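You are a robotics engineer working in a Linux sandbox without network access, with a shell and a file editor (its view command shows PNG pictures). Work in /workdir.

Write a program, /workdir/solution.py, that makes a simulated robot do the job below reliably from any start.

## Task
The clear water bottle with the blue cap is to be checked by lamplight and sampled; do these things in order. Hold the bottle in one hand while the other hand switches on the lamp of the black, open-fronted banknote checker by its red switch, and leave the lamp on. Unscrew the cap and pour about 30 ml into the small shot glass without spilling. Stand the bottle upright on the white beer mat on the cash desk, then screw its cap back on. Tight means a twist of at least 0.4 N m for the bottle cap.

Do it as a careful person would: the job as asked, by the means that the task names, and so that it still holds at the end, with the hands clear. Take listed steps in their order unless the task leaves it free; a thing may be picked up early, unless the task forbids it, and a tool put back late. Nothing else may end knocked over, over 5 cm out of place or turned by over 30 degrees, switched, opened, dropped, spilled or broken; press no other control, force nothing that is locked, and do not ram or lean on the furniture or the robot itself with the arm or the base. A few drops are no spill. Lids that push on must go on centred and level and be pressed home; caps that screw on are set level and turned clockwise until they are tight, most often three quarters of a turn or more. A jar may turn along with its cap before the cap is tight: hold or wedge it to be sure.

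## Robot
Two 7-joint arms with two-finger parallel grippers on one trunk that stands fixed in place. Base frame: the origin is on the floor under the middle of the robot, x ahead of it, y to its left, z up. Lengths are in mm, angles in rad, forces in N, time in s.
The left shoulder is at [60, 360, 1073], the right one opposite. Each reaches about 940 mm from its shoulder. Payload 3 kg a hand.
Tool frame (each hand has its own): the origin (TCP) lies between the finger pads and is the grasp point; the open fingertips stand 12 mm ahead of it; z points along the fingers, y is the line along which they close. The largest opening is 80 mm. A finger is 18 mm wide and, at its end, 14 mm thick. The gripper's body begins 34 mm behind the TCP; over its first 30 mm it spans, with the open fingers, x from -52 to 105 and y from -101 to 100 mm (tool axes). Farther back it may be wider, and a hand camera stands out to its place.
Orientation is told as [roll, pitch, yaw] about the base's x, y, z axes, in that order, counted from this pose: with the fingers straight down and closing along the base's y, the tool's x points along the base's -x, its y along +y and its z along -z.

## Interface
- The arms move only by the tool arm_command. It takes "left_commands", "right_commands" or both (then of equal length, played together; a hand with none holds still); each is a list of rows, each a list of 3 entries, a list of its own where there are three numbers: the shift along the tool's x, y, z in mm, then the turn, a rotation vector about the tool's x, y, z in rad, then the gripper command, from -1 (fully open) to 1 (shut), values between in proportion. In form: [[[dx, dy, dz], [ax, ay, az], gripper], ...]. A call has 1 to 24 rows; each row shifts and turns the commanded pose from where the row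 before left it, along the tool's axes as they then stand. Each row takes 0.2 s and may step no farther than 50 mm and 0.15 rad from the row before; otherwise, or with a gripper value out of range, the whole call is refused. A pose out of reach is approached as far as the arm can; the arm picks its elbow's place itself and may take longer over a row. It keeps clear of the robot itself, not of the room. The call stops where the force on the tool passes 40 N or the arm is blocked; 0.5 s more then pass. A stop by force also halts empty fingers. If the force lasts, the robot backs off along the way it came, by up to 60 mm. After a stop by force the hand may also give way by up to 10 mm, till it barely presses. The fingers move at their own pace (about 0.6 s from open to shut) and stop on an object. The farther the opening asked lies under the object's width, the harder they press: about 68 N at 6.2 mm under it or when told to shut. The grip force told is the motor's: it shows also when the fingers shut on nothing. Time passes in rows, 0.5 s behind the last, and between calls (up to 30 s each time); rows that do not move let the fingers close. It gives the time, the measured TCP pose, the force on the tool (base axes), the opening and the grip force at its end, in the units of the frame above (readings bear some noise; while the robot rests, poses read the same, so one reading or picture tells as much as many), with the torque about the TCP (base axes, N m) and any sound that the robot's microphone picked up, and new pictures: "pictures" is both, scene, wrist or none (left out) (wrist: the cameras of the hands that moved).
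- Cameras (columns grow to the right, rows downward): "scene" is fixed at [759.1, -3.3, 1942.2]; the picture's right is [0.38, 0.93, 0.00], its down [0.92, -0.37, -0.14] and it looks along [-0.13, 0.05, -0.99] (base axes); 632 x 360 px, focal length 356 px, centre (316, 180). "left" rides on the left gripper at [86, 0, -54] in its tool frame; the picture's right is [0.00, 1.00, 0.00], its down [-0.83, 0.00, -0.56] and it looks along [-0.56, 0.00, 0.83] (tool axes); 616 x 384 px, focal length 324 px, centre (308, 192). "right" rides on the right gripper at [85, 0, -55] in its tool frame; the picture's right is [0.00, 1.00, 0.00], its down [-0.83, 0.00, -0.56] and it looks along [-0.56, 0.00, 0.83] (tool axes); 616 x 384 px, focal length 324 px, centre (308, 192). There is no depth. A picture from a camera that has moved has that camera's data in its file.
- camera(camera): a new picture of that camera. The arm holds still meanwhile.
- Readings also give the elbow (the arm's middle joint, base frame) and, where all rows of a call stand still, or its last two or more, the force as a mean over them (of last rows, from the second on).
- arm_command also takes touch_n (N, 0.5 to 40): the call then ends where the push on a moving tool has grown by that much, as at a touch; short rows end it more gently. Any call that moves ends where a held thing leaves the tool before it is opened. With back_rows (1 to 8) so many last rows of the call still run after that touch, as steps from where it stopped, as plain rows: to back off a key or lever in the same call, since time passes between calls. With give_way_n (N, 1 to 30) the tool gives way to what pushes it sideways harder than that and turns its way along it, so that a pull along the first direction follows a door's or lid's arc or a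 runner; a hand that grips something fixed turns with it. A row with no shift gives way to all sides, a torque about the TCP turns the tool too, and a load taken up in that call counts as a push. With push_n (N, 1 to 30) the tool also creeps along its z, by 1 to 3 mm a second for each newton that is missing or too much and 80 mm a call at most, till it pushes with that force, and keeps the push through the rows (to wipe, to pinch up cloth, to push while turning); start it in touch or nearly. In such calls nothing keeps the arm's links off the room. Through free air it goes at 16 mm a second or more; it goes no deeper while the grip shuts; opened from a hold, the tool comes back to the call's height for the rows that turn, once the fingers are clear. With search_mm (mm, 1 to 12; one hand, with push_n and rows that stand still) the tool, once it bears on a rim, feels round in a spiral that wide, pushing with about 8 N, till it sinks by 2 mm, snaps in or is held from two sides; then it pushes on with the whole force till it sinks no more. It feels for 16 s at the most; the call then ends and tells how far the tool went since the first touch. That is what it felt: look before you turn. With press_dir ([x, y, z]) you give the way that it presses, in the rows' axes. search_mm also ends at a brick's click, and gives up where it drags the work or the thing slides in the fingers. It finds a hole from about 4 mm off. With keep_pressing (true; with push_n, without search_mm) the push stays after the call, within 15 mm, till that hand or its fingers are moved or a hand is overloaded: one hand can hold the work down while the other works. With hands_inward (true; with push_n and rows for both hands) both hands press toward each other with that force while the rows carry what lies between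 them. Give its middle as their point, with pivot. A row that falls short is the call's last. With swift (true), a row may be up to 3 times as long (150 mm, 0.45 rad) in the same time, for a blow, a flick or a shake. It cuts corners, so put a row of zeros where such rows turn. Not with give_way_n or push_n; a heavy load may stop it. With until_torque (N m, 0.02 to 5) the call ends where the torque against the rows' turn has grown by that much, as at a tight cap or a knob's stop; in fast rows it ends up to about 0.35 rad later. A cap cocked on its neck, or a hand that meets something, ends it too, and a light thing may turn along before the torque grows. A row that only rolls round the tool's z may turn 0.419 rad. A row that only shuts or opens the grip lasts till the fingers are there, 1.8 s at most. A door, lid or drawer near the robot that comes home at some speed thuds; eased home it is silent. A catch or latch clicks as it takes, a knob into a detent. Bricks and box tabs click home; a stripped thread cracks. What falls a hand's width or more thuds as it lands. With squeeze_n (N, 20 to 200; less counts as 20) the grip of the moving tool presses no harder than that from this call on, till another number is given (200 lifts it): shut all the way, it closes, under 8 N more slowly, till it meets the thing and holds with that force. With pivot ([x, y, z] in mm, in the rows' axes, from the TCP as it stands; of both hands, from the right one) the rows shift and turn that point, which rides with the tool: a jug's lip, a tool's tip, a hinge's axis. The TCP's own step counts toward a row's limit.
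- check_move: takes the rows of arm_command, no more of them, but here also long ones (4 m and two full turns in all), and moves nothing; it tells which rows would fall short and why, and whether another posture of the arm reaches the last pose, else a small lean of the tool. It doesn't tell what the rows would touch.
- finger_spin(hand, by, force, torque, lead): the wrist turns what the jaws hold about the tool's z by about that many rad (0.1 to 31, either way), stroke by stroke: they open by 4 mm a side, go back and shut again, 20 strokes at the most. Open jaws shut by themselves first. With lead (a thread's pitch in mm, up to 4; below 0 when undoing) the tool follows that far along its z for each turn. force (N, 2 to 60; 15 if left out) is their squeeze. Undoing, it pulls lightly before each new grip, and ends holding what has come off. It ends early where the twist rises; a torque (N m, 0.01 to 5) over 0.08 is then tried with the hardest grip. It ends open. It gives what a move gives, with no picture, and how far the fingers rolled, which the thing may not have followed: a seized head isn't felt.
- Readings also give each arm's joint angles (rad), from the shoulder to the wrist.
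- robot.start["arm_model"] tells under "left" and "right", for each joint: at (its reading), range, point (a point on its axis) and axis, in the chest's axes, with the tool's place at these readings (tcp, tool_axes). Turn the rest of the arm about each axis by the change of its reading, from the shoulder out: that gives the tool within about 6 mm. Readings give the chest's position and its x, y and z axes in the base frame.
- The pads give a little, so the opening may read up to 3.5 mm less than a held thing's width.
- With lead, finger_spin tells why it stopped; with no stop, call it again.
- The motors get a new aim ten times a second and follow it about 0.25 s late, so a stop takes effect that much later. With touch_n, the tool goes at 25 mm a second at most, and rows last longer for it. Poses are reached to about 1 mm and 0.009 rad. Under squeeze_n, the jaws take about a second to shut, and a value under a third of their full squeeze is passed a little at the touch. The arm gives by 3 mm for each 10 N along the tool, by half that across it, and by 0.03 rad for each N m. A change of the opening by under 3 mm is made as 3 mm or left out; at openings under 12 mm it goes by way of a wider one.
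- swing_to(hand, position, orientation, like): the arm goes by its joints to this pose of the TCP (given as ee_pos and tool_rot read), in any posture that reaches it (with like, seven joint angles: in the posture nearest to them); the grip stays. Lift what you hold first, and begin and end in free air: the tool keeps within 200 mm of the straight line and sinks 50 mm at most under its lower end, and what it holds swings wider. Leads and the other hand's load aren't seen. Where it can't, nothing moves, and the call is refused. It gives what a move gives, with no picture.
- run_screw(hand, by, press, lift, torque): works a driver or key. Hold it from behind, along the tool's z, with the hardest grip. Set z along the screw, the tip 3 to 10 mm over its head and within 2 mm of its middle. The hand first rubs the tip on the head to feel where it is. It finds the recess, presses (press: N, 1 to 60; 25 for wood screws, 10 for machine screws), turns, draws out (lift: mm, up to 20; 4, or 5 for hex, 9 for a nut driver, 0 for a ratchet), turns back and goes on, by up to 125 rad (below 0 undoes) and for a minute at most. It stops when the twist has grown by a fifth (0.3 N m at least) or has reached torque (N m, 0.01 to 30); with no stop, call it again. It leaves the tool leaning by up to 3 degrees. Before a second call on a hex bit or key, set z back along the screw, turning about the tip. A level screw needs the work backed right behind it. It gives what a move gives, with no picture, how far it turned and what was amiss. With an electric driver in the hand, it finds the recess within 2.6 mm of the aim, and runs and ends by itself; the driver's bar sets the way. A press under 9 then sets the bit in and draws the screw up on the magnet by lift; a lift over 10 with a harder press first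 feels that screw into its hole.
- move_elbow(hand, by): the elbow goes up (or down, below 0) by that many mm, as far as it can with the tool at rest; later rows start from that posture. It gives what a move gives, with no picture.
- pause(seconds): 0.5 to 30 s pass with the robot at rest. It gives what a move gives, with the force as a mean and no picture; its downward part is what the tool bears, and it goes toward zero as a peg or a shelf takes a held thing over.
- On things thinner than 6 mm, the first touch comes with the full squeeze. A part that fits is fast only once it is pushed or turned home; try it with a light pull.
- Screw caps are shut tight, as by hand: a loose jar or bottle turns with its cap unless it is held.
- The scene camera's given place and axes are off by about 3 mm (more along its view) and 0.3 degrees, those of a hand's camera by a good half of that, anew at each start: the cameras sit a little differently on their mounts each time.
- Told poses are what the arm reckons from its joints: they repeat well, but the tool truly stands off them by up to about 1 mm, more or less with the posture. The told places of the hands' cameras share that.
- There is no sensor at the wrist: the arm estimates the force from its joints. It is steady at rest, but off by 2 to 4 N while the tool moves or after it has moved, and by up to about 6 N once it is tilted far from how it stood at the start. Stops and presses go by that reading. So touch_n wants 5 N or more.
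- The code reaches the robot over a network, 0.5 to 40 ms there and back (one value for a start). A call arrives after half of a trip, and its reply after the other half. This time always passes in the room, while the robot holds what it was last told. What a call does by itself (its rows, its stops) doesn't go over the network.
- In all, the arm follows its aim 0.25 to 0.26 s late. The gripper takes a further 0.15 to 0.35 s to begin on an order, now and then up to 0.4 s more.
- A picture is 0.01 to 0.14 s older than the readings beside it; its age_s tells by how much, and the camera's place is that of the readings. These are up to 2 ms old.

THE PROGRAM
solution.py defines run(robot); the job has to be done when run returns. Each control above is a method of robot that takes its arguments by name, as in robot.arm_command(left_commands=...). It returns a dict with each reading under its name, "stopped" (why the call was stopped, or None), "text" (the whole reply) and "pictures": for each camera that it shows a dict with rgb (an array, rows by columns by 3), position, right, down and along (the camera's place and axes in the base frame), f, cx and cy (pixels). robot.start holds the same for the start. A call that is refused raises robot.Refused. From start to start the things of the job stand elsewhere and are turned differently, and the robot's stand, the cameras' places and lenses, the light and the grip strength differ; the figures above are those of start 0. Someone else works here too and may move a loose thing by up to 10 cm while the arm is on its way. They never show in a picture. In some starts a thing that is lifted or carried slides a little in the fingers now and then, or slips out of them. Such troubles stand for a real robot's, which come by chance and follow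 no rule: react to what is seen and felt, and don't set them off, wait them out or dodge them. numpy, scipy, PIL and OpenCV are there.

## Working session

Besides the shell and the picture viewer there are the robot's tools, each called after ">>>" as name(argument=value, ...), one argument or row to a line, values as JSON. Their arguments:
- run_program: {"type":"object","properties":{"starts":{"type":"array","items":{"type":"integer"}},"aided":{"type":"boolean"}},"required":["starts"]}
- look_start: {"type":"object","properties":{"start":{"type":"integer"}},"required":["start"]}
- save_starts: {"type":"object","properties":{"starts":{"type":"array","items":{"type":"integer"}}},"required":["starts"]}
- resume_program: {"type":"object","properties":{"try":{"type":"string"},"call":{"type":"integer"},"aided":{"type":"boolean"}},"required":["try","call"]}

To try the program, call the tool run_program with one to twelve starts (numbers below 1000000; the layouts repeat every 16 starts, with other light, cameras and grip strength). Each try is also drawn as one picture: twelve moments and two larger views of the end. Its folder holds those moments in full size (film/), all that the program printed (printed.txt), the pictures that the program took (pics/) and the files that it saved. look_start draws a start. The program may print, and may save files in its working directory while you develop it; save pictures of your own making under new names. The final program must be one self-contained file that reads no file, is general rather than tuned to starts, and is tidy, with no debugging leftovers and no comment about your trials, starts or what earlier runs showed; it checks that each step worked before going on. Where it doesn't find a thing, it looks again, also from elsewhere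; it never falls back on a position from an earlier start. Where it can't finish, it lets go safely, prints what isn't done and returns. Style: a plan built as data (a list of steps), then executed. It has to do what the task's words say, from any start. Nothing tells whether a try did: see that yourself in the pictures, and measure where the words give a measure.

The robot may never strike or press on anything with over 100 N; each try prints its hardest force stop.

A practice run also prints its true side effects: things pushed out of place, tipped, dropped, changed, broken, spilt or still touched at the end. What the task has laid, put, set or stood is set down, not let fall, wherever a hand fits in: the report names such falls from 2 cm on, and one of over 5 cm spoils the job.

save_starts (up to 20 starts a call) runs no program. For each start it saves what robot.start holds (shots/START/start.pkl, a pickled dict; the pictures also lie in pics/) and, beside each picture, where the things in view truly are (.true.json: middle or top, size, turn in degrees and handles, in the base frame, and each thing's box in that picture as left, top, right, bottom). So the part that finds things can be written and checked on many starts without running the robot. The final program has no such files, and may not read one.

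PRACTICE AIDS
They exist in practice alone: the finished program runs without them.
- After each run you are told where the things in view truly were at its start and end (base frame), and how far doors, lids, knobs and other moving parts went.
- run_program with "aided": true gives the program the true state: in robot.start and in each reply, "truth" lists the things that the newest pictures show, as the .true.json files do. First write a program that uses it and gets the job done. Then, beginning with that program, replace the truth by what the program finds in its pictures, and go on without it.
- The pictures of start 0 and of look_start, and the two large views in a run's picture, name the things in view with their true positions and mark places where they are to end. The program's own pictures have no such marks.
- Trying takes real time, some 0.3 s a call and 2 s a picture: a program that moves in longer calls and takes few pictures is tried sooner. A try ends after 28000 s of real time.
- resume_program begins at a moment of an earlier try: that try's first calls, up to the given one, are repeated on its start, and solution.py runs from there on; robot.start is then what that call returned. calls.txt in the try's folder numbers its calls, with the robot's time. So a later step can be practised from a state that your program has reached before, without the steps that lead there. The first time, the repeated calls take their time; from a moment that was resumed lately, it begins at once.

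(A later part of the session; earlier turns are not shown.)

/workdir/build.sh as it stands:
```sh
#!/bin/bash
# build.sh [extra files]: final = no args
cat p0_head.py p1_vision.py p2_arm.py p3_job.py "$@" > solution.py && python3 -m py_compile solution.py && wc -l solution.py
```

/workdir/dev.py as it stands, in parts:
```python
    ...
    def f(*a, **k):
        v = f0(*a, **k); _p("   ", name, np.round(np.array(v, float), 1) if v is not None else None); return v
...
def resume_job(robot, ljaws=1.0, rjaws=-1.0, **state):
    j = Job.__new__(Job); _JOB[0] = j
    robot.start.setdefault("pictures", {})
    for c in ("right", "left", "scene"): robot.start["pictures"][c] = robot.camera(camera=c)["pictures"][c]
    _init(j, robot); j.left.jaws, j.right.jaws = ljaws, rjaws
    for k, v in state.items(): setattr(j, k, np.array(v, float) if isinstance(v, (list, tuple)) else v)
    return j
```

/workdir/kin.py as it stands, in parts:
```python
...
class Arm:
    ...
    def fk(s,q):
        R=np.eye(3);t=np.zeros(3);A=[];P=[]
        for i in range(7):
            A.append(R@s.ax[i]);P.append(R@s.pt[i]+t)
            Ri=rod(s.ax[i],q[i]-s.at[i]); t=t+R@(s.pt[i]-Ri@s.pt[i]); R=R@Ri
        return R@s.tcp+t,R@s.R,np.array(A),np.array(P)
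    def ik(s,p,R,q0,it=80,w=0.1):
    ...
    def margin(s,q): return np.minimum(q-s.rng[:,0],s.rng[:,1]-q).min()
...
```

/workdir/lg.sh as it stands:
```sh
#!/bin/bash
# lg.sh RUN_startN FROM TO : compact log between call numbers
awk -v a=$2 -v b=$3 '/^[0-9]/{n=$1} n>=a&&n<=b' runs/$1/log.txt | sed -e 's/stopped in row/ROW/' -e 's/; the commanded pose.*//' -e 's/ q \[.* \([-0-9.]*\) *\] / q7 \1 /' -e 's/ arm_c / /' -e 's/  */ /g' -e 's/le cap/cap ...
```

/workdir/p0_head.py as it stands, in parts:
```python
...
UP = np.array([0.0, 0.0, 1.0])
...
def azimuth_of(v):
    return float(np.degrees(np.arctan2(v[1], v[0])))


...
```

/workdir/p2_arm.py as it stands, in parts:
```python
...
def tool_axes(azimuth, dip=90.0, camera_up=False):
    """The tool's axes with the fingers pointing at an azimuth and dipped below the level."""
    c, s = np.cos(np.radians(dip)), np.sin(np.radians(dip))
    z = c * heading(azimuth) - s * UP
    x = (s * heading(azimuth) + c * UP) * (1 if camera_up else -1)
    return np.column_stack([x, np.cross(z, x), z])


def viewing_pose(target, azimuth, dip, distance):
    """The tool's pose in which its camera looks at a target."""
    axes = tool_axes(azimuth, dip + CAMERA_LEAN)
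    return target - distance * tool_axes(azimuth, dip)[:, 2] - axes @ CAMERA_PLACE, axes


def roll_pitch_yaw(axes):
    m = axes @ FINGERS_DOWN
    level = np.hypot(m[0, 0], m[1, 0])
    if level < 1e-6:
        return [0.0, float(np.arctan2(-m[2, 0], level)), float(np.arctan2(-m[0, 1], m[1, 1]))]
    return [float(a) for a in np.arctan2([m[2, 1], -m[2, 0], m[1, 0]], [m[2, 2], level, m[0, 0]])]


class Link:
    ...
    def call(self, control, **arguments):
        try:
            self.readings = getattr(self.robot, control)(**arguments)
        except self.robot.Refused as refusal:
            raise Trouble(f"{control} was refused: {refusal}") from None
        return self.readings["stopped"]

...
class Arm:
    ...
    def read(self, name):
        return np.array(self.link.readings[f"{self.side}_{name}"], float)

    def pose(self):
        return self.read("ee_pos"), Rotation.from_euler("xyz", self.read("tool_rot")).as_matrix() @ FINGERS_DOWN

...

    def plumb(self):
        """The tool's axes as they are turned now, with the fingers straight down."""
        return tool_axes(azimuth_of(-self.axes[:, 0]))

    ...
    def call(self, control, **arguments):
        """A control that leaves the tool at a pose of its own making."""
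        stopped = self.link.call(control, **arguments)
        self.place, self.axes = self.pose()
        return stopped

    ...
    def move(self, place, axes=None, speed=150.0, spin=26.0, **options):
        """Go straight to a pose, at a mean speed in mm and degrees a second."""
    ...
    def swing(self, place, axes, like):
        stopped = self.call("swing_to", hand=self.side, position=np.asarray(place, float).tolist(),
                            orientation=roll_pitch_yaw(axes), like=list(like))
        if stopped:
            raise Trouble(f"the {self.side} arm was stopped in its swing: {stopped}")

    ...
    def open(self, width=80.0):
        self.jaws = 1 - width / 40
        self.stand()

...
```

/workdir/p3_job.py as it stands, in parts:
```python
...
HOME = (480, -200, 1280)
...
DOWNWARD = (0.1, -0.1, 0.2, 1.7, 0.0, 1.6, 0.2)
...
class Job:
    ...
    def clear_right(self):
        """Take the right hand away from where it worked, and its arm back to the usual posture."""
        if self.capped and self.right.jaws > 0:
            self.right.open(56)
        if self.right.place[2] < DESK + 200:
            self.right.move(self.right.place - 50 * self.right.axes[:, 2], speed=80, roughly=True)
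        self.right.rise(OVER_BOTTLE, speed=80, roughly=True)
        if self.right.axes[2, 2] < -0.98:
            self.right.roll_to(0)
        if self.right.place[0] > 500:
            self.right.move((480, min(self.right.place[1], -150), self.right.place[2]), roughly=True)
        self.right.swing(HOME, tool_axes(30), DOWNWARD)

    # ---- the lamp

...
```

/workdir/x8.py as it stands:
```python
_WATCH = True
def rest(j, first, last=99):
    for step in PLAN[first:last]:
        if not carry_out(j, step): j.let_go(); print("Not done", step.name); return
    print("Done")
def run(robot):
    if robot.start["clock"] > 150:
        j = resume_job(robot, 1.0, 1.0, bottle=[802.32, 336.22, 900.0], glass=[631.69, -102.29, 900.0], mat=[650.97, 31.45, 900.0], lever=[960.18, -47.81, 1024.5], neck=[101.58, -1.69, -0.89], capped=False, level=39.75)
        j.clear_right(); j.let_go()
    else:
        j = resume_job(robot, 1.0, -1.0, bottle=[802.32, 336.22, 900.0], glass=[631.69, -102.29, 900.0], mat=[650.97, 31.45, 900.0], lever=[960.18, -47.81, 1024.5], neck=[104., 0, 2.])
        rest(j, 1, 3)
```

```bash
cd /workdir && ./lg.sh 025_start10 10 40 230 | grep -v "^ find" | sed -e 's/F \[[^]]*\] Tz [-0-9.]*//' -e 's/ cap \[.*//' | head -24; python3 - <<'E'
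from kin import *
for q0 in ([1.3,-0.5,-0.6,2.1,2.5,-0.6,0.],[1.3,-0.5,-0.6,2.1,2.5,-0.6,-2.6],[1.0,-0.7,-0.5,2.6,-2.5,-0.3,2.0]):
  q0=np.array(q0); p,R,_,_=Rr.fk(q0); q1,e=Rr.ik(p,R,[0.3,-0.5,0.1,2.4,0,0.4,0.2]); print(q1,e)
  print([Rr.fk(q0+k*(q1-q0))[0].round().tolist() for k in np.linspace(0,1,5)])
E
```

```text
11 t74.7 light_lamp:639 r [ 845.7 -52.9 1134.5]  w 68.9 0 q7 -0.3  | true bottle [ 801 334 1045] tilt 0 yaw 63 in hand [1.6 0. 2. ]
13 t75.7 light_lamp:640/carry:605 l [ 799.3 335.2 1037.4]  w 68.9 0 q7 0.5  | true bottle [ 801 334 1038] tilt 0 yaw 63 in hand [0.6 0.1 2.1]
15 t78.7 light_lamp:640/carry:605 l [ 761.8 334.4 1039.5]  w 69.1 0 q7 0.5 ["ROW 12 (left hand): the force on the tool changed by as much as was asked | true bottle [ 765 332 1019] tilt 0 yaw 64 in hand [
 !! SLID water bottle [0.6 0.1 2.1] -> [-20.5 0.5 3.9]
17 t80 recover:877/clear_right:618 r [ 845.7 -53. 1134.2]  w 68.9 56.4 q7 -0.3  | true bottle [ 765 332 1019] tilt 0 yaw 64 in hand [-20.4 0.4 4. ]
19 t81.8 recover:877/clear_right:621 r [ 845.8 -52.9 1214.8]  w 68.9 56.4 q7 -0.2  | true bottle [ 765 332 1019] tilt 0 yaw 64 in hand [-20.4 0.4 4. ]
21 t84.9 recover:877/clear_right:625 r [ 479.4 -150.1 1215. ]  w 68.9 56.4 q7 0.8  | true bottle [ 765 332 1019] tilt 0 yaw 64 in hand [-20.4 0.5 3.9]
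23 t87.2 recover:877/clear_right:626 swing r [ 479.8 -200.3 1279.5]  w 68.9 56.4 q7 -0.1  | true bottle [ 765 333 1019] tilt 0 yaw 64 in hand [-20.5 -0.3 3.4]
25 t90.3 hold_bottle:579/see_top:516/view_of:475 r [ 591.1 123.3 1315.5]  w 68.9 56.4 q7 -0.2  | true bottle [ 765 333 1019] tilt 0 yaw 64 in hand [-20.5 -0.4 3.4]
27 hold_bottle:579/see_top:516/view_of:476 look right | true bottle [ 765 333 1019] tilt 0 yaw 64 in hand [-20.5 -0.4 3.4]
28 t91.8 hold_bottle:583/regrip:564/set_down:558 l [ 761.7 334.3 1039.4]  w 68.9 56.4 q7 0.5 ["ROW 5 (left hand): the force on the tool changed by as much as was asked | true bottle [ 765 332 1019] tilt 
30 t93.8 hold_bottle:583/regrip:564/set_down:560 l [ 761.8 334.3 1039.6]  w 79.9 56.4 q7 0.5  | true bottle [ 765 332 1019] tilt 0 yaw 64 in hand [-20.6 0.4 3.8]
32 t94.8 hold_bottle:583/regrip:565 l [ 751.7 341.5 1039.5]  w 79.9 56.4 q7 0.5  | true bottle [ 765 332 1019] tilt 0 yaw 64 in hand [-20.5 1. 16.3]
34 t95.7 hold_bottle:583/regrip:567/see_top:516/view_of:475 r [ 592.9 121.3 1289.1]  w 79.9 56.4 q7 -0.2  | true bottle [ 765 332 1019] tilt 0 yaw 64 in hand [-20.3 0.7 15.9]
36 hold_bottle:583/regrip:567/see_top:516/view_of:476 look right | true bottle [ 765 332 1019] tilt 0 yaw 64 in hand [-20.3 0.7 15.9]
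37 t97 hold_bottle:583/regrip:569/grip_bottle:546 l [ 763.6 334. 1018. ]  w 79.9 56.4 q7 0.5  | true bottle [ 765 332 1019] tilt 0 yaw 64 in hand [1. 0.9 2.3]
39 t98.6 hold_bottle:583/regrip:569/grip_bottle:547 l [ 763.5 333.8 1018. ]  w 68.9 56.4 q7 0.5  | true bottle [ 765 333 1019] tilt 0 yaw 64 in hand [ 1. -0.1 1.7]

[-0.41 -0.88  0.67  2.54  1.25  0.69  1.68] 1.035769356183572e-06
[[492.0, -175.0, 1234.0], [519.0, -215.0, 1326.0], [500.0, -210.0, 1392.0], [484.0, -172.0, 1367.0], [492.0, -175.0, 1234.0]]
[ 0.53 -0.68 -0.11  2.66  0.13  0.25 -0.16] 2.1492814184325432e-05
[[492.0, -175.0, 1234.0], [548.0, -226.0, 1282.0], [555.0, -221.0, 1326.0], [529.0, -187.0, 1313.0], [492.0, -175.0, 1234.0]]
[ 1.03 -0.97 -0.23  3.04  0.4   0.01 -0.66] 18.877637087558682
[[335.0, -92.0, 1156.0], [307.0, -40.0, 1218.0], [317.0, -35.0, 1252.0], [338.0, -59.0, 1233.0], [339.0, -91.0, 1168.0]]
```

```bash
cd /workdir && cat > ed.py <<'E'
def edit(f,*pairs):
    s=open(f).read()
    for a,b in pairs:
        assert s.count(a)==1,(a,s.count(a))
        s=s.replace(a,b)
    open(f,'w').write(s)
def between(f,a,b):
    s=open(f).read(); i=s.index(a); return s[i:s.index(b,i)]
E
python3 - <<'E'
from ed import *
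edit('p3_job.py',('''self.right.place[2]), roughly=True)
        self.right.swing(HOME''','''self.right.place[2]), roughly=True)
        if self.right.is_twisted():
            self.right.swing(*self.right.pose(), DOWNWARD)
        self.right.swing(HOME'''))
edit('p2_arm.py',('''    def plumb(self):''','''    def is_twisted(self):
        """Whether the forearm has turned over, as it may where the hand comes in line with it."""
        return abs(self.read("joint angles")[4]) > np.pi / 2

    def plumb(self):'''))
E
./build.sh dev.py x8.py
```

```text
1031 solution.py
```

>>> resume_program(
  try="022_start42",
  call=266,
  aided=true,
)

```text
start 42: the program crashed; ended at 208 s after 8 calls; force stops 0; side effects: water bottle/cap tipped; water bottle is still touched; water bottle/cap is still touched; picture: runs/026_start42/film.png
truly, at the start (base frame, mm): water bottle middle [801.0, 337.0, 1019.0], turned 63.0 degrees; note checker power switch middle [959.0, -50.0, 1021.0], turned to -25.0 degrees (shut -25.0, open 25.0); shot glass middle [630.0, -105.0, 930.0], turned -80.0 degrees; beer mat middle [649.0, 29.0, 901.0], turned -148.0 degrees; bottle cap middle [801.0, 337.0, 1132.0], turned 63.0 degrees; payment card middle [610.0, -220.0, 900.0], turned -90.0 degrees; card terminal clear key middle [717.0, -151.0, 939.0], slid to -0.0 (shut 0.0, open 3.0); card terminal 0 key middle [717.0, -180.0, 939.0], slid to -0.0 (shut 0.0, open 3.0); card terminal OK key middle [717.0, -209.0, 939.0], slid to -0.0 (shut 0.0, open 3.0); ink pad middle [620.0, 330.0, 906.0], turned -90.0 degrees; till coffee key middle [800.0, -370.0, 1085.0], slid to -0.0 (shut 0.0, open 3.0); card terminal 7 key middle [744.0, -151.0, 939.0], slid to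 -0.0 (shut 0.0, open 3.0); card terminal 8 key middle [744.0, -180.0, 939.0], slid to -0.0 (shut 0.0, open 3.0); one-unit coin middle [600.0, 415.0, 901.0], turned -107.0 degrees; card terminal 9 key middle [744.0, -209.0, 939.0], slid to -0.0 (shut 0.0, open 3.0); one-unit coin middle [600.0, 450.0, 901.0], turned -60.0 degrees
truly, at the end (base frame, mm): water bottle middle [658.0, 2.0, 1048.0], turned 9.0 degrees; note checker power switch middle [959.0, -50.0, 1033.0], turned to 24.9 degrees (shut -25.0, open 25.0); shot glass middle [630.0, -105.0, 930.0], turned -80.0 degrees; bottle cap middle [480.0, -162.0, 1215.0], turned 115.0 degrees; banknote middle [770.0, 40.0, 900.0], its own corners [[742.0, 108.0, 900.0], [730.0, -22.0, 900.0], [798.0, -28.0, 901.0], [810.0, 102.0, 900.0]], 100% lying open; card terminal clear key middle [717.0, -151.0, 939.0], slid to -0.0 (shut 0.0, open 3.0); card terminal 7 key middle [744.0, -151.0, 939.0], slid to -0.0 (shut 0.0, open 3.0); card terminal 4 key middle [771.0, -151.0, 939.0], slid to -0.0 (shut 0.0, open 3.0); card terminal 0 key middle [717.0, -180.0, 939.0], slid to -0.0 (shut 0.0, open 3.0); card terminal 8 key middle [744.0, -180.0, 939.0], slid to -0.0 (shut 0.0, open 3.0); card terminal 1 key middle [798.0, -151.0, 939.0], slid to -0.0 (shut 0.0, open 3.0); card terminal 5 key middle [771.0, -180.0, 939.0], slid to -0.0 (shut 0.0, open 3.0); card terminal OK key middle [717.0, -209.0, 939.0], slid to -0.0 (shut 0.0, open 3.0); card terminal 9 key middle [744.0, -209.0, 939.0], slid to -0.0 (shut 0.0, open 3.0); card terminal 2 key middle [798.0, -180.0, 939.0], slid to -0.0 (shut 0.0, open 3.0); banknote without a foil stripe middle [750.0, 200.0, 900.0], its own corners [[709.0, 261.0, 900.0], [723.0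, 132.0, 900.0], [791.0, 139.0, 900.0], [777.0, 268.0, 900.0]], 100% lying open
truly, parts that move: note checker power switch turns from -25 (shut) to 25 (open) degrees: -25 at the start, -25 to 24.9 on the way, 24.9 at the end; card terminal clear key slides from 0 (shut) to 3 (open) mm: -0 at the start, -0 to -0 on the way, -0 at the end; card terminal 0 key slides from 0 (shut) to 3 (open) mm: -0 at the start, -0 to -0 on the way, -0 at the end; card terminal OK key slides from 0 (shut) to 3 (open) mm: -0 at the start, -0 to -0 on the way, -0 at the end; till coffee key slides from 0 (shut) to 3 (open) mm: -0 at the start, -0 to -0 on the way, -0 at the end; card terminal 7 key slides from 0 (shut) to 3 (open) mm: -0 at the start, -0 to -0 on the way, -0 at the end; card terminal 8 key slides from 0 (shut) to 3 (open) mm: -0 at the start, -0 to -0 on the way, -0 at the end; card terminal 9 key slides from 0 (shut) to 3 (open) mm: -0 at the start, -0 to -0 on the way, -0 at the end
Traceback (most recent call last):
  File "solution.py", line 1028, in run
    j.clear_right(); j.let_go()
    ~~~~~~~~~~~~~^^
  File "solution.py", line 631, in clear_right
    self.right.swing(*self.right.pose(), DOWNWARD)
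    ~~~~~~~~~~~~~~~~^^^^^^^^^^^^^^^^^^^^^^^^^^^^^^
  File "solution.py", line 395, in swing
    stopped = self.call("swing_to", hand=self.side, position=np.asarray(place, float).tolist(),
  File "solution.py", line 329, in call
    stopped = self.link.call(control, **arguments)
  File "solution.py", line 978, in _call
    try: s = _call0(self, control, **a)
             ~~~~~~^^^^^^^^^^^^^^^^^^^^
  File "solution.py", line 289, in call
    raise Trouble(f"{control} was refused: {refusal}") from None
<run_path>.Trouble: swing_to was refused: it found no way there; nothing moved
```

```bash
cd /workdir && cat > tk6.py <<'E'
from kin import *
import dv
np.set_printoptions(precision=2,suppress=True,linewidth=160)
S0=Rr.pt[1]
def swivel(q):
    p,R,A,P=Rr.fk(q); return P[3]
def ikz(p,R,q0,z):
    q=np.array(q0,float)
    for k in range(200):
        pp,RR,A,P=Rr.fk(q)
        e=np.r_[(p-pp)/300,Rot.from_matrix(R@RR.T).as_rotvec(),(z-P[3][2])/300]
        Jz=np.cross(A,P[3]-P)[:,2]/300; Jz[3:]=0
        J=np.r_[np.cross(A,pp-P).T/300,A.T,Jz[None]]
        dq=J.T@np.linalg.solve(J@J.T+1e-3*np.eye(7),e); q+=dq*min(1,.2/np.abs(dq).max())
    return q,np.linalg.norm(e)*300
for g in ((564,-216),(567,-186),(578,-79),(622,-56),(630,-105),(618,-153),(653,-78),(678,-129),(693,-236)):
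  gl=np.array([*g,900.]); az=np.interp(g[0],[600,650],[45,27]); print(g)
  for z in (1340,1290,1230,1170):
    o=''
    for h in (135,82):
      p,R=dv.viewing_pose(gl+[0,0,h],az,4,165)
      q,e=ikz(p,R,[0.4,0.3,-0.2,2.2,0.8,0.5,-0.6],z); o+='   %s e%.0f m%.2f y%.0f'%(q,e,Rr.margin(q),swivel(q)[1])
    print('  ',z,o)
E
python3 tk6.py; grep -h "pour.*bring_to_glass:[0-9]* arm_c r" runs/019_start*/log.txt | sed 's/.* q //'
```

```text
(564, -216)
   1340    [ 2.27  0.75 -2.27  2.68  1.67  1.05 -1.79] e0 m0.36 y-184   [ 2.16  0.71 -2.1   2.71  1.81  1.04 -1.93] e0 m0.33 y-176
   1290    [ 2.07  0.96 -2.14  2.68  1.77  1.28 -1.76] e0 m0.35 y-121   [ 2.01  0.93 -2.    2.72  1.9   1.25 -1.87] e0 m0.31 y-118
   1230    [ 1.93  1.18 -2.07  2.7   1.87  1.51 -1.71] e0 m0.34 y-75   [ 1.91  1.15 -1.94  2.74  1.98  1.46 -1.8 ] e0 m0.30 y-75
   1170    [ 1.82  1.38 -2.04  2.71  1.97  1.7  -1.66] e0 m0.33 y-48   [ 1.84  1.34 -1.9   2.76  2.08  1.63 -1.73] e0 m0.28 y-48
(567, -186)
   1340    [ 2.33  0.74 -2.23  2.66  1.7   0.98 -1.75] e0 m0.38 y-187   [ 2.22  0.7  -2.07  2.69  1.86  0.97 -1.89] e0 m0.35 y-178
   1290    [ 2.14  0.96 -2.11  2.67  1.8   1.21 -1.71] e0 m0.37 y-125   [ 2.08  0.92 -1.97  2.7   1.93  1.18 -1.83] e0 m0.33 y-121
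   1230    [ 2.    1.17 -2.05  2.68  1.89  1.43 -1.66] e0 m0.36 y-78   [ 1.99  1.14 -1.91  2.72  2.01  1.38 -1.75] e0 m0.31 y-77
   1170    [ 1.9   1.37 -2.02  2.7   1.99  1.62 -1.6 ] e0 m0.34 y-50   [ 1.92  1.34 -1.88  2.74  2.1   1.55 -1.68] e0 m0.30 y-50
(578, -79)
   1340    [ 2.4   0.69 -2.02  2.53  1.81  0.76 -1.62] e0 m0.46 y-189   [ 2.29  0.64 -1.86  2.55  1.98  0.74 -1.78] e0 m0.49 y-180
   1290    [ 2.27  0.92 -1.96  2.55  1.89  0.98 -1.56] e0 m0.49 y-133   [ 2.2   0.88 -1.82  2.57  2.03  0.94 -1.69] e0 m0.46 y-127
   1230    [ 2.17  1.14 -1.93  2.57  1.97  1.18 -1.49] e0 m0.47 y-89   [ 2.14  1.11 -1.8   2.6   2.1   1.13 -1.59] e0 m0.44 y-86
   1170    [ 2.09  1.35 -1.92  2.58  2.05  1.36 -1.42] e0 m0.38 y-60   [ 2.1   1.31 -1.79  2.61  2.17  1.29 -1.5 ] e0 m0.41 y-59
(622, -56)
   1340    [ 2.25  0.63 -1.8   2.38  1.84  0.56 -1.5 ] e0 m0.61 y-177   [ 2.12  0.58 -1.63  2.38  2.03  0.52 -1.7 ] e0 m0.65 y-173
   1290    [ 2.17  0.87 -1.8   2.4   1.91  0.78 -1.42] e0 m0.63 y-125   [ 2.1   0.84 -1.66  2.41  2.06  0.73 -1.56] e0 m0.62 y-120
   1230    [ 2.11  1.11 -1.81  2.42  1.99  0.98 -1.34] e0 m0.61 y-83   [ 2.08  1.08 -1.68  2.44  2.12  0.92 -1.45] e0 m0.60 y-80
   1170    [ 2.06  1.32 -1.83  2.44  2.06  1.16 -1.26] e0 m0.40 y-56   [ 2.06  1.29 -1.7   2.46  2.18  1.08 -1.35] e0 m0.44 y-56
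(630, -105)
   1340    [ 2.23  0.64 -1.87  2.43  1.84  0.6  -1.53] e0 m0.61 y-177   [ 2.11  0.6  -1.7   2.43  2.03  0.57 -1.72] e0 m0.60 y-173
   1290    [ 2.13  0.89 -1.84  2.45  1.91  0.82 -1.45] e0 m0.59 y-123   [ 2.07  0.85 -1.7   2.46  2.06  0.77 -1.59] e0 m0.57 y-119
   1230    [ 2.06  1.12 -1.84  2.47  1.99  1.02 -1.37] e0 m0.57 y-80   [ 2.03  1.09 -1.71  2.49  2.12  0.96 -1.48] e0 m0.55 y-78
   1170    [ 2.01  1.33 -1.85  2.49  2.06  1.19 -1.29] e0 m0.40 y-53   [ 2.01  1.3  -1.72  2.51  2.18  1.12 -1.38] e0 m0.43 y-53
(618, -153)
   1340    [ 2.21  0.68 -2.    2.51  1.8   0.8  -1.65] e0 m0.52 y-177   [ 2.11  0.64 -1.84  2.53  1.96  0.78 -1.8 ] e0 m0.51 y-173
   1290    [ 2.08  0.91 -1.94  2.53  1.88  1.02 -1.58] e0 m0.51 y-121   [ 2.02  0.88 -1.81  2.55  2.02  0.98 -1.71] e0 m0.48 y-118
   1230    [ 1.99  1.14 -1.92  2.54  1.97  1.22 -1.51] e0 m0.49 y-77   [ 1.97  1.11 -1.79  2.57  2.09  1.17 -1.61] e0 m0.46 y-76
   1170    [ 1.92  1.35 -1.91  2.56  2.06  1.4  -1.44] e0 m0.38 y-50   [ 1.92  1.31 -1.78  2.59  2.17  1.33 -1.52] e0 m0.41 y-50
(653, -78)
   1340    [ 2.14  0.59 -1.68  2.31  1.83  0.39 -1.38] e0 m0.72 y-174   [ 1.98  0.54 -1.49  2.29  2.07  0.34 -1.63] e0 m0.74 y-172
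   1290    [ 2.1   0.85 -1.71  2.34  1.89  0.61 -1.28] e0 m0.70 y-120   [ 2.02  0.81 -1.57  2.34  2.07  0.55 -1.45] e0 m0.70 y-117
   1230    [ 2.06  1.1  -1.75  2.36  1.96  0.81 -1.19] e0 m0.63 y-79   [ 2.02  1.06 -1.62  2.37  2.1   0.75 -1.32] e0 m0.67 y-77
   1170    [ 2.02  1.31 -1.78  2.38  2.03  0.99 -1.11] e0 m0.42 y-54   [ 2.01  1.28 -1.65  2.39  2.15  0.91 -1.21] e0 m0.45 y-53
(678, -129)
   1340    [ 2.02  0.6  -1.7   2.31  1.83  0.5  -1.46] e0 m0.72 y-172   [ 1.88  0.55 -1.52  2.31  2.03  0.45 -1.68] e0 m0.73 y-174
   1290    [ 1.97  0.86 -1.73  2.33  1.91  0.72 -1.38] e0 m0.70 y-117   [ 1.9   0.82 -1.59  2.34  2.06  0.66 -1.53] e0 m0.69 y-116
   1230    [ 1.93  1.1  -1.76  2.36  1.98  0.92 -1.29] e0 m0.63 y-75   [ 1.89  1.07 -1.64  2.37  2.11  0.86 -1.4 ] e0 m0.66 y-74
   1170    [ 1.88  1.32 -1.79  2.37  2.06  1.1  -1.21] e0 m0.41 y-49   [ 1.88  1.28 -1.67  2.39  2.17  1.02 -1.3 ] e0 m0.44 y-49
(693, -236)
   1340    [ 1.86  0.63 -1.81  2.36  1.82  0.72 -1.6 ] e0 m0.68 y-174   [ 1.74  0.58 -1.64  2.37  1.97  0.68 -1.76] e0 m0.66 y-180
   1290    [ 1.78  0.87 -1.8   2.38  1.91  0.94 -1.53] e0 m0.66 y-118   [ 1.72  0.84 -1.67  2.4   2.03  0.89 -1.66] e0 m0.64 y-121
   1230    [ 1.72  1.12 -1.82  2.4   2.    1.14 -1.46] e0 m0.61 y-76   [ 1.69  1.08 -1.69  2.42  2.11  1.08 -1.56] e0 m0.62 y-78
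   1170    [ 1.66  1.33 -1.84  2.42  2.09  1.32 -1.38] e0 m0.40 y-53   [ 1.67  1.3  -1.72  2.44  2.19  1.25 -1.46] e0 m0.43 y-53
[ 1.6 -0.2 -1.1  2.6 -0.  -0.2 -0.3] 
[ 1.9 -0.5 -1.5  2.3 -1.8  0.2  1.3] 
[ 1.3 -0.2 -0.7  2.4  1.7 -0.1 -1.8] 
[ 1.1 -0.8 -1.   2.8 -0.2  0.1 -0.7] 
[ 1.  -0.1 -0.8  2.3  1.5  0.1 -1.7] 
```

```bash
cd /workdir && sed -i 's/\[0.4,0.3,-0.2,2.2,0.8,0.5,-0.6\]/[-0.5,-0.6,1.0,2.4,-1.0,0.6,0.8]/; s/(1340,1290,1230,1170)/(1340,1270,1200,1120)/' tk6.py && sed -i 's/for g in ((564,-216),(567,-186),(578,-79),(622,-56),(630,-105),(618,-153),(653,-78),(678,-129),(693,-236))/for g in ((564,-216),(578,-79),(622,-56),(618,-153),(653,-78),(693,-236))/' tk6.py && python3 tk6.py; python3 -c "
from kin import *
print(Rr.pt, Rr.ax, Rr.at)"
```

```text
(564, -216)
   1340    [-0.87 -0.75  0.87  2.68  1.67  1.05 -1.79] e0 m0.36 y-184   [-1.91 -0.56  1.6   2.53 -1.35 -1.23  0.83] e0 m-0.66 y-229
   1270    [-1.13 -1.04  1.03  2.69  1.8   1.36 -1.75] e0 m0.35 y-103   [-1.17 -1.    1.17  2.73  1.92  1.33 -1.85] e0 m0.31 y-101
   1200    [-1.27 -1.28  1.09  2.7   1.92  1.6  -1.69] e0 m0.33 y-60   [-1.27 -1.25  1.22  2.75  2.03  1.55 -1.77] e0 m0.29 y-60
   1120    [-1.39 -1.54  1.12  2.72  2.06  1.84 -1.6 ] e0 m0.19 y-37   [-1.35 -1.5   1.26  2.77  2.16  1.76 -1.66] e0 m0.23 y-37
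(578, -79)
   1340    [-0.74 -0.69  1.12  2.53  1.81  0.76 -1.62] e0 m0.50 y-189   [-1.59 -0.55  1.62  2.47 -1.19 -0.99  1.02] e0 m-0.42 y-193
   1270    [-0.91 -0.99  1.2   2.56  1.91  1.05 -1.54] e0 m0.48 y-116   [-0.96 -0.96  1.33  2.58  2.05  1.01 -1.65] e0 m0.46 y-111
   1200    [-1.01 -1.25  1.22  2.57  2.01  1.27 -1.45] e0 m0.46 y-73   [-1.02 -1.21  1.35  2.61  2.13  1.21 -1.54] e0 m0.43 y-71
   1120    [-1.1  -1.51  1.22  2.6   2.12  1.5  -1.35] e0 m0.22 y-45   [-1.07 -1.48  1.36  2.63  2.23  1.41 -1.42] e0 m0.25 y-47
(622, -56)
   1340    [-0.89 -0.63  1.34  2.38  1.84  0.56 -1.5 ] e0 m0.65 y-177   [-1.6  -0.53  1.72  2.38 -1.11 -0.79  1.13] e0 m-0.22 y-194
   1270    [-0.99 -0.96  1.34  2.41  1.94  0.85 -1.39] e0 m0.63 y-109   [-1.05 -0.92  1.47  2.42  2.08  0.8  -1.52] e0 m0.61 y-105
   1200    [-1.06 -1.22  1.32  2.43  2.03  1.07 -1.3 ] e0 m0.51 y-68   [-1.07 -1.19  1.45  2.45  2.15  1.   -1.4 ] e0 m0.54 y-67
   1120    [-1.13 -1.49  1.3   2.46  2.13  1.29 -1.19] e0 m0.24 y-43   [-1.11 -1.46  1.43  2.48  2.24  1.21 -1.27] e0 m0.27 y-44
(618, -153)
   1340    [-0.93 -0.68  1.14  2.51  1.8   0.8  -1.65] e0 m0.52 y-177   [-1.8  -0.54  1.68  2.43 -1.21 -1.    1.01] e0 m-0.42 y-214
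   1270    [-1.09 -0.99  1.21  2.53  1.91  1.09 -1.56] e0 m0.50 y-104   [-1.14 -0.96  1.34  2.56  2.04  1.05 -1.67] e0 m0.48 y-102
   1200    [-1.19 -1.25  1.23  2.55  2.01  1.31 -1.48] e0 m0.48 y-61   [-1.2  -1.21  1.36  2.58  2.13  1.25 -1.57] e0 m0.45 y-61
   1120    [-1.28 -1.51  1.23  2.58  2.14  1.53 -1.38] e0 m0.22 y-37   [-1.25 -1.47  1.36  2.61  2.24  1.45 -1.45] e0 m0.25 y-38
(653, -78)
   1340    [-1.   -0.59  1.46  2.31  1.83  0.39 -1.38] e0 m0.72 y-174   [-1.57 -0.53  1.7   2.37 -1.04 -0.66  1.2 ] e0 m-0.08 y-191
   1270    [-1.06 -0.94  1.42  2.34  1.91  0.68 -1.25] e0 m0.69 y-105   [-1.12 -0.9   1.55  2.35  2.07  0.62 -1.4 ] e0 m0.69 y-102
   1200    [-1.1  -1.21  1.38  2.37  1.99  0.91 -1.15] e0 m0.52 y-65   [-1.13 -1.17  1.5   2.38  2.12  0.83 -1.26] e0 m0.55 y-63
   1120    [-1.16 -1.48  1.34  2.39  2.09  1.13 -1.05] e0 m0.25 y-41   [-1.14 -1.45  1.46  2.41  2.2   1.04 -1.12] e0 m0.28 y-42
(693, -236)
   1340    [-1.28 -0.63  1.34  2.36  1.82  0.72 -1.6 ] e0 m0.68 y-174   [-2.12 -0.49  1.89  2.28 -1.22 -0.86  1.07] e0 m-0.28 y-256
   1270    [-1.38 -0.96  1.33  2.39  1.94  1.01 -1.51] e0 m0.65 y-102   [-1.43 -0.93  1.46  2.41  2.06  0.96 -1.62] e0 m0.63 y-104
   1200    [-1.45 -1.22  1.31  2.41  2.05  1.23 -1.42] e0 m0.50 y-63   [-1.46 -1.19  1.44  2.43  2.15  1.17 -1.51] e0 m0.54 y-63
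   1120    [-1.52 -1.5   1.28  2.43  2.17  1.45 -1.31] e0 m0.23 y-43   [-1.5  -1.46  1.41  2.46  2.26  1.37 -1.38] e0 m0.26 y-42
[[  60.  -360.1 1072.8]
 [  60.  -360.1 1072.8]
 [ -18.7 -384.  1377.9]
 [  52.7 -348.3 1399.1]
 [ 385.2 -180.9 1524.2]
 [ 385.2 -180.9 1524.2]
 [ 464.1 -142.  1417.2]] [[ 0.    0.    1.  ]
 [-0.29  0.96  0.  ]
 [-0.25 -0.08  0.97]
 [-0.44  0.9  -0.04]
 [ 0.89  0.44  0.11]
 [-0.44  0.9   0.  ]
 [ 0.    0.   -1.  ]] [ 0.29 -0.26  0.16  1.72  0.04  1.68  0.46]
```

```bash
cd /workdir && cat > tk7.py <<'E'
from kin import *
import dv
np.set_printoptions(precision=1,suppress=True,linewidth=160)
def iky(p,R,q0,y):
    q=np.array(q0,float)
    for k in range(200):
        pp,RR,A,P=Rr.fk(q)
        e=np.r_[(p-pp)/300,Rot.from_matrix(R@RR.T).as_rotvec(),(y-P[3][1])/300]
        Jz=np.cross(A,P[3]-P)[:,1]/300; Jz[3:]=0
        J=np.r_[np.cross(A,pp-P).T/300,A.T,Jz[None]]
        dq=J.T@np.linalg.solve(J@J.T+1e-3*np.eye(7),e); q+=dq*min(1,.2/np.abs(dq).max())
    return q,np.linalg.norm(e)*300
if __name__=='__main__':
 for g in ((564,-216),(578,-79),(622,-56),(653,-78),(693,-236)):
  gl=np.array([*g,900.]); az=np.interp(g[0],[600,650],[45,27]); print(g)
  for y in (-360,-480,-580,-650):
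    o=''; b=gl+[28,106,248]; d=b[:2]-[370,-150]
    q=[0.8,0.6,-0.5,2.2,-0.7,0.8,0.6]
    for p,R in [dv.viewing_pose(b,dv.azimuth_of(d),24,195)]+[dv.viewing_pose(gl+[0,0,h],az,4,165) for h in (135,82)]:
      q,e=iky(p,R,q,y); o+='  %s e%.0f m%.1f'%(q,e,Rr.margin(q))
    print('  ',y,o,'z%.0f'%Rr.fk(q)[3][3][2])
E
python3 tk7.py
```

```text
(564, -216)
   -360   [ 3.4  0.4 -2.9  2.3 -0.1  0.7  0.4] e0 m-0.6  [ 3.2  0.4 -3.1  2.7  1.4  0.5 -1.8] e0 m-0.4  [ 3.3  0.3 -3.1  2.7  1.6  0.5 -2. ] e0 m-0.4 z1398
   -480   [ 1.3 -0.6 -0.7  2.3 -0.7  0.9  0.8] e0 m0.8  [ 0.9 -0.6 -0.6  2.7  1.   0.2 -1.5] e0 m0.3  [ 1.1 -0.5 -0.8  2.7  1.4  0.1 -2. ] e0 m0.3 z1377
   -580   [ 2.2 -1.3 -0.9  2.2 -1.5  1.7  1.1] e20 m0.4  [ 1.6 -2.4 -1.2  2.7 -1.9  1.6  0.1] e0 m-0.7  [ 1.4 -2.4 -1.5  2.7 -2.   1.5  0. ] e0 m-0.7 z836
   -650   [-1.2  1.2  2.2  2.3 -1.4  1.5  1.1] e78 m0.5  [-1.9  1.1  1.8  2.7 -1.3  0.4  0.1] e0 m0.3  [-1.8  1.1  1.6  2.7 -1.5  0.3  0.2] e0 m0.3 z1222
(578, -79)
   -360   [ 4.   0.2 -3.3  2.1 -0.   0.7 -0. ] e0 m-1.1  [ 3.7  0.2 -3.2  2.5  1.6  0.2 -1.7] e0 m-0.9  [ 4.2  0.2 -3.7  2.5  2.   0.1 -2.2] e0 m-1.3 z1396
   -480   [ 2.1 -0.7 -1.2  2.  -0.9  1.   0.5] e0 m0.8  [ 1.5 -0.4 -1.3  2.6 -1.2 -0.1  0.5] e0 m0.5  [ 1.9 -0.5 -1.6  2.3 -2.5 -0.1  1.8] e0 m0.3 z1349
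   -580   [-0.8  1.2  2.   2.  -1.4  1.4  0.8] e92 m0.5  [-1.1  2.2  1.9  2.6 -2.1  1.4  0.4] e0 m-0.4  [-1.3  2.2  1.7  2.6 -2.2  1.3  0.4] e0 m-0.5 z887
   -650   [-1.   1.1  1.9  2.1 -1.3  1.2  0.9] e167 m0.6  [-1.3  1.6  1.8  2.5 -1.8  0.9  0.6] e9 m0.2  [-1.3  1.6  1.7  2.6 -2.   0.9  0.6] e4 m0.1 z1060
(622, -56)
   -360   [ 1.9 -0.2 -1.3  1.9 -0.3  0.7  0.1] e0 m0.9  [ 1.8 -0.2 -1.1  2.3  1.8 -0.1 -1.9] e0 m0.5  [ 2.4 -0.2 -1.9  2.1  2.8 -0.1 -3. ] e0 m0.1 z1378
   -480   [ 2.5 -1.2 -1.1  1.8 -1.4  1.4  0.7] e16 m0.4  [ 2.3 -2.4 -1.1  2.5 -2.4  1.7  0.4] e0 m-0.7  [ 2.2 -2.5 -1.3  2.5 -2.5  1.6  0.3] e0 m-0.8 z826
   -580   [-0.8  1.1  1.9  1.9 -1.4  1.3  0.8] e141 m0.6  [-1.2  1.   1.7  2.4 -1.8  0.5  1. ] e0 m0.7  [-1.2  1.1  1.6  2.4 -2.   0.5  1.1] e0 m0.7 z1230
   -650   [-0.9  1.3  2.   1.9 -1.6  1.4  0.9] e222 m0.4  [-1.2  1.3  1.7  2.4 -1.9  0.8  0.9] e35 m0.4  [-1.2  1.4  1.6  2.4 -2.1  0.8  0.9] e32 m0.3 z1132
(653, -78)
   -360   [ 2.2 -0.2 -1.5  1.9 -0.3  0.8  0.3] e0 m0.7  [ 2.2 -0.1 -1.9  2.2 -2.  -0.1  1.8] e0 m0.3  [ 2.6 -0.2 -2.2  2.1 -2.6 -0.   2.4] e0 m-0.3 z1375
   -480   [-0.7  1.2  2.   1.8 -1.5  1.4  0.8] e20 m0.6  [-0.8  2.4  2.1  2.5 -2.5  1.7  0.5] e0 m-0.7  [-0.9  2.5  1.9  2.5 -2.6  1.6  0.5] e0 m-0.8 z835
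   -580   [-0.8  1.3  2.   1.8 -1.5  1.4  0.9] e142 m0.5  [-1.   1.9  1.9  2.4 -2.2  1.4  0.8] e0 m-0.2  [-1.1  2.   1.7  2.5 -2.4  1.3  0.8] e0 m-0.3 z960
   -650   [-0.9  1.4  2.   1.9 -1.6  1.5  1. ] e227 m0.3  [-1.2  1.3  1.8  2.4 -2.   0.9  1. ] e38 m0.4  [-1.1  1.7  1.7  2.4 -2.2  1.2  0.9] e38 m0.0 z1042
(693, -236)
   -360   [ 4.4  0.1 -3.9  1.9 -0.4  0.8  0.6] e0 m-1.5  [ 3.9  0.1 -3.6  2.3  1.5  0.1 -1.7] e0 m-1.0  [ 5.2  0.1 -5.   2.3  1.9  0.1 -2.1] e0 m-2.3 z1386
   -480   [ 2.  -0.7 -1.3  1.9 -1.1  1.1  0.9] e0 m0.8  [ 1.6 -0.4 -1.6  2.4 -1.  -0.1  0.4] e0 m0.5  [ 2.  -0.4 -1.9  2.1 -2.6 -0.1  2. ] e0 m0.1 z1346
   -580   [-0.9  1.2  2.   1.9 -1.5  1.5  1.1] e76 m0.6  [-1.5  0.8  1.6  2.3 -1.6  0.2  0.8] e0 m0.7  [-1.4  0.8  1.4  2.3 -1.9  0.2  1. ] e0 m0.7 z1285
   -650   [-1.   1.4  2.   1.9 -1.6  1.7  1.2] e168 m0.4  [-1.4  1.8  1.8  2.4 -2.   1.1  0.5] e0 m-0.1  [-1.4  1.9  1.7  2.4 -2.1  1.1  0.5] e0 m-0.2 z984
```

```bash
cd /workdir && tail -3 runs/026_start42/log.txt | cut -c1-330; cat > x9.py <<'E'
_WATCH = False
def run(robot):
    j = resume_job(robot, 1.0, 1.0, capped=False); r = j.right
    def q(): return np.round(r.read("joint angles"), 2)
    def attempt(name, f):
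        try: f(); print(name, "OK", r.place.round(), q()); return True
        except Trouble as t: print(name, t); return False
    r.move((480, -162, 1215), roughly=True); print(q())
    a = q(); un = [*a[:4], a[4] - np.pi * np.sign(a[4]), -a[5], a[6] - np.pi * np.sign(a[6])]
    (attempt("home", lambda: r.swing(HOME, tool_axes(30), DOWNWARD))
     or attempt("high", lambda: r.swing((480, -200, 1400), tool_axes(30), DOWNWARD))
     or attempt("inplace un", lambda: r.swing(*r.pose(), un))
     or attempt("higher same", lambda: r.swing(r.place + 60 * UP, r.axes, un))
     or attempt("right", lambda: r.swing((450, -350, 1330), tool_axes(30), DOWNWARD))
     or attempt("nolike", lambda: r.call("swing_to", hand="right", position=list(HOME), orientation=roll_pitch_yaw(tool_axes(30)))))
E
./build.sh dev.py x9.py
```

```text
3 t207.7 clear_right:629 arm_c r [ 479.9 -162.1 1214.8] F [-0.1 -2.8  3. ] Tz -0.01 w 68.9 31.3 q [ 1.3 -0.5 -0.6  2.2  2.5 -0.6 -2.7] 
   true bottle [ 658    2 1048] tilt 1 yaw 9.0 in hand [ 1.7 -0.1  1. ] le cap [ 480 -162 1215] tilt 52 yaw 115.0 in hand [-0.2  0.  -0. ]
5 clear_right:631 swing_to REFUSED swing_to was refused: it found no way there; nothing moved
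1034 solution.py
```

>>> resume_program(
  try="022_start42",
  call=266,
  aided=true,
)

```text
start 42: the program ran to its end; ended at 207 s after 10 calls; force stops 0; side effects: water bottle/cap tipped; water bottle is still touched; water bottle/cap is still touched; picture: runs/027_start42/film.png
truly, at the start (base frame, mm): water bottle middle [801.0, 337.0, 1019.0], turned 63.0 degrees; note checker power switch middle [959.0, -50.0, 1021.0], turned to -25.0 degrees (shut -25.0, open 25.0); shot glass middle [630.0, -105.0, 930.0], turned -80.0 degrees; beer mat middle [649.0, 29.0, 901.0], turned -148.0 degrees; bottle cap middle [801.0, 337.0, 1132.0], turned 63.0 degrees; payment card middle [610.0, -220.0, 900.0], turned -90.0 degrees; card terminal clear key middle [717.0, -151.0, 939.0], slid to -0.0 (shut 0.0, open 3.0); card terminal 0 key middle [717.0, -180.0, 939.0], slid to -0.0 (shut 0.0, open 3.0); card terminal OK key middle [717.0, -209.0, 939.0], slid to -0.0 (shut 0.0, open 3.0); ink pad middle [620.0, 330.0, 906.0], turned -90.0 degrees; till coffee key middle [800.0, -370.0, 1085.0], slid to -0.0 (shut 0.0, open 3.0); card terminal 7 key middle [744.0, -151.0, 939.0], slid to -0.0 (shut 0.0, open 3.0); card terminal 8 key middle [744.0, -180.0, 939.0], slid to -0.0 (shut 0.0, open 3.0); one-unit coin middle [600.0, 415.0, 901.0], turned -107.0 degrees; card terminal 9 key middle [744.0, -209.0, 939.0], slid to -0.0 (shut 0.0, open 3.0); one-unit coin middle [600.0, 450.0, 901.0], turned -60.0 degrees
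truly, at the end (base frame, mm): water bottle middle [658.0, 2.0, 1048.0], turned 9.0 degrees; note checker power switch middle [959.0, -50.0, 1033.0], turned to 24.9 degrees (shut -25.0, open 25.0); shot glass middle [630.0, -105.0, 930.0], turned -80.0 degrees; bottle cap middle [479.0, -162.0, 1214.0], turned 115.0 degrees; banknote middle [770.0, 40.0, 900.0], its own corners [[742.0, 108.0, 900.0], [730.0, -22.0, 900.0], [798.0, -28.0, 901.0], [810.0, 102.0, 900.0]], 100% lying open; card terminal clear key middle [717.0, -151.0, 939.0], slid to -0.0 (shut 0.0, open 3.0); card terminal 7 key middle [744.0, -151.0, 939.0], slid to -0.0 (shut 0.0, open 3.0); card terminal 4 key middle [771.0, -151.0, 939.0], slid to -0.0 (shut 0.0, open 3.0); card terminal 0 key middle [717.0, -180.0, 939.0], slid to -0.0 (shut 0.0, open 3.0); card terminal 8 key middle [744.0, -180.0, 939.0], slid to -0.0 (shut 0.0, open 3.0); card terminal 1 key middle [798.0, -151.0, 939.0], slid to -0.0 (shut 0.0, open 3.0); card terminal 5 key middle [771.0, -180.0, 939.0], slid to -0.0 (shut 0.0, open 3.0); card terminal OK key middle [717.0, -209.0, 939.0], slid to -0.0 (shut 0.0, open 3.0); card terminal 9 key middle [744.0, -209.0, 939.0], slid to -0.0 (shut 0.0, open 3.0); card terminal 2 key middle [798.0, -180.0, 939.0], slid to -0.0 (shut 0.0, open 3.0); banknote without a foil stripe middle [750.0, 200.0, 900.0], its own corners [[709.0, 261.0, 900.0], [723.0, 132.0, 900.0], [791.0, 139.0, 900.0], [777.0, 268.0, 900.0]], 100% lying open
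truly, parts that move: note checker power switch turns from -25 (shut) to 25 (open) degrees: -25 at the start, -25 to 24.9 on the way, 24.9 at the end; card terminal clear key slides from 0 (shut) to 3 (open) mm: -0 at the start, -0 to -0 on the way, -0 at the end; card terminal 0 key slides from 0 (shut) to 3 (open) mm: -0 at the start, -0 to -0 on the way, -0 at the end; card terminal OK key slides from 0 (shut) to 3 (open) mm: -0 at the start, -0 to -0 on the way, -0 at the end; till coffee key slides from 0 (shut) to 3 (open) mm: -0 at the start, -0 to -0 on the way, -0 at the end; card terminal 7 key slides from 0 (shut) to 3 (open) mm: -0 at the start, -0 to -0 on the way, -0 at the end; card terminal 8 key slides from 0 (shut) to 3 (open) mm: -0 at the start, -0 to -0 on the way, -0 at the end; card terminal 9 key slides from 0 (shut) to 3 (open) mm: -0 at the start, -0 to -0 on the way, -0 at the end
[ 1.3 -0.5 -0.6  2.2  2.5 -0.6 -2.7]
home swing_to was refused: it found no way there; nothing moved
high swing_to was refused: it found no way there; nothing moved
inplace un swing_to was refused: it found no way there; nothing moved
higher same swing_to was refused: it found no way there; nothing moved
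right swing_to was refused: it found no way there; nothing moved
nolike swing_to was refused: it found no way there; nothing moved
```

```bash
cd /workdir && cat > x9.py <<'E'
_WATCH = False
def run(robot):
    j = resume_job(robot, 1.0, 1.0, capped=False); r = j.right
    def q(): return [round(float(v), 2) for v in r.read("joint angles")]
    def attempt(name, f):
        try: f(); print(name, "OK", r.place.round(), q()); return True
        except Trouble as t: print(name, "refused"); return False
    for p in ((480, -162, 1215), (480, -260, 1215), (480, -200, 1150), (480, -260, 1100), (520, -200, 1100)):
        r.move(p, roughly=True); print(r.pose()[0], q())
        a = q(); un = [*a[:4], a[4] - np.pi * np.sign(a[4]), -a[5], a[6] - np.pi * np.sign(a[6])]
        if attempt("home", lambda: r.swing(HOME, tool_axes(30), DOWNWARD)) or attempt("inplace un", lambda: r.swing(*r.pose(), un)): break
        attempt("same", lambda: r.swing(r.place - 10 * UP, r.axes, a))
E
./build.sh dev.py x9.py
```

```text
1031 solution.py
```

>>> resume_program(
  try="022_start42",
  call=266,
  aided=true,
)

```text
start 42: the program ran to its end; ended at 216 s after 23 calls; force stops 0; side effects: water bottle/cap tipped; water bottle is still touched; water bottle/cap is still touched; picture: runs/028_start42/film.png
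truly, at the start (base frame, mm): water bottle middle [801.0, 337.0, 1019.0], turned 63.0 degrees; note checker power switch middle [959.0, -50.0, 1021.0], turned to -25.0 degrees (shut -25.0, open 25.0); shot glass middle [630.0, -105.0, 930.0], turned -80.0 degrees; beer mat middle [649.0, 29.0, 901.0], turned -148.0 degrees; bottle cap middle [801.0, 337.0, 1132.0], turned 63.0 degrees; payment card middle [610.0, -220.0, 900.0], turned -90.0 degrees; card terminal clear key middle [717.0, -151.0, 939.0], slid to -0.0 (shut 0.0, open 3.0); card terminal 0 key middle [717.0, -180.0, 939.0], slid to -0.0 (shut 0.0, open 3.0); card terminal OK key middle [717.0, -209.0, 939.0], slid to -0.0 (shut 0.0, open 3.0); ink pad middle [620.0, 330.0, 906.0], turned -90.0 degrees; till coffee key middle [800.0, -370.0, 1085.0], slid to -0.0 (shut 0.0, open 3.0); card terminal 7 key middle [744.0, -151.0, 939.0], slid to -0.0 (shut 0.0, open 3.0); card terminal 8 key middle [744.0, -180.0, 939.0], slid to -0.0 (shut 0.0, open 3.0); one-unit coin middle [600.0, 415.0, 901.0], turned -107.0 degrees; card terminal 9 key middle [744.0, -209.0, 939.0], slid to -0.0 (shut 0.0, open 3.0); one-unit coin middle [600.0, 450.0, 901.0], turned -60.0 degrees
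truly, at the end (base frame, mm): water bottle middle [658.0, 2.0, 1048.0], turned 9.0 degrees; note checker power switch middle [959.0, -50.0, 1033.0], turned to 24.9 degrees (shut -25.0, open 25.0); shot glass middle [630.0, -105.0, 930.0], turned -80.0 degrees; beer mat middle [649.0, 29.0, 901.0], turned -148.0 degrees; bottle cap middle [521.0, -200.0, 1090.0], turned 115.0 degrees; banknote middle [770.0, 40.0, 900.0], its own corners [[742.0, 108.0, 900.0], [730.0, -22.0, 900.0], [798.0, -28.0, 901.0], [810.0, 102.0, 900.0]], 100% lying open; card terminal clear key middle [717.0, -151.0, 939.0], slid to -0.0 (shut 0.0, open 3.0); card terminal 7 key middle [744.0, -151.0, 939.0], slid to -0.0 (shut 0.0, open 3.0); payment card middle [610.0, -220.0, 900.0], turned -90.0 degrees; card terminal 4 key middle [771.0, -151.0, 939.0], slid to -0.0 (shut 0.0, open 3.0); card terminal 0 key middle [717.0, -180.0, 939.0], slid to -0.0 (shut 0.0, open 3.0); card terminal 8 key middle [744.0, -180.0, 939.0], slid to -0.0 (shut 0.0, open 3.0); card terminal 1 key middle [798.0, -151.0, 939.0], slid to -0.0 (shut 0.0, open 3.0); card terminal 5 key middle [771.0, -180.0, 939.0], slid to -0.0 (shut 0.0, open 3.0); card terminal OK key middle [717.0, -209.0, 939.0], slid to -0.0 (shut 0.0, open 3.0); card terminal 9 key middle [744.0, -209.0, 939.0], slid to -0.0 (shut 0.0, open 3.0)
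truly, parts that move: note checker power switch turns from -25 (shut) to 25 (open) degrees: -25 at the start, -25 to 24.9 on the way, 24.9 at the end; card terminal clear key slides from 0 (shut) to 3 (open) mm: -0 at the start, -0 to -0 on the way, -0 at the end; card terminal 0 key slides from 0 (shut) to 3 (open) mm: -0 at the start, -0 to -0 on the way, -0 at the end; card terminal OK key slides from 0 (shut) to 3 (open) mm: -0 at the start, -0 to -0 on the way, -0 at the end; till coffee key slides from 0 (shut) to 3 (open) mm: -0 at the start, -0 to -0 on the way, -0 at the end; card terminal 7 key slides from 0 (shut) to 3 (open) mm: -0 at the start, -0 to -0 on the way, -0 at the end; card terminal 8 key slides from 0 (shut) to 3 (open) mm: -0 at the start, -0 to -0 on the way, -0 at the end; card terminal 9 key slides from 0 (shut) to 3 (open) mm: -0 at the start, -0 to -0 on the way, -0 at the end
[ 480.1 -162.1 1214.7] [1.34, -0.52, -0.61, 2.16, 2.48, -0.57, -2.67]
home refused
inplace un refused
same OK [ 480. -162. 1205.] [1.32, -0.52, -0.6, 2.19, 2.47, -0.55, -2.65]
[ 479.8 -259.6 1214.3] [1.06, -0.61, -0.67, 2.17, 2.86, -0.57, -3.25]
home refused
inplace un refused
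same OK [ 480. -260. 1205.] [1.13, -0.65, -0.69, 2.2, 2.74, -0.57, -3.13]
[ 479.4 -200.9 1149.1] [1.15, -0.54, -0.6, 2.34, 2.57, -0.39, -2.81]
home refused
inplace un refused
same OK [ 480. -200. 1140.] [1.18, -0.55, -0.61, 2.38, 2.45, -0.38, -2.69]
[ 479.8 -259.3 1099.1] [1.16, -0.67, -0.74, 2.5, 2.35, -0.33, -2.75]
home refused
inplace un refused
same OK [ 480. -260. 1090.] [1.17, -0.67, -0.74, 2.53, 2.27, -0.3, -2.66]
[ 519.9 -200.  1100.2] [1.33, -0.46, -0.8, 2.38, 2.27, -0.26, -2.54]
home refused
inplace un refused
same OK [ 521. -200. 1090.] [1.3, -0.43, -0.78, 2.39, 2.27, -0.22, -2.53]
```

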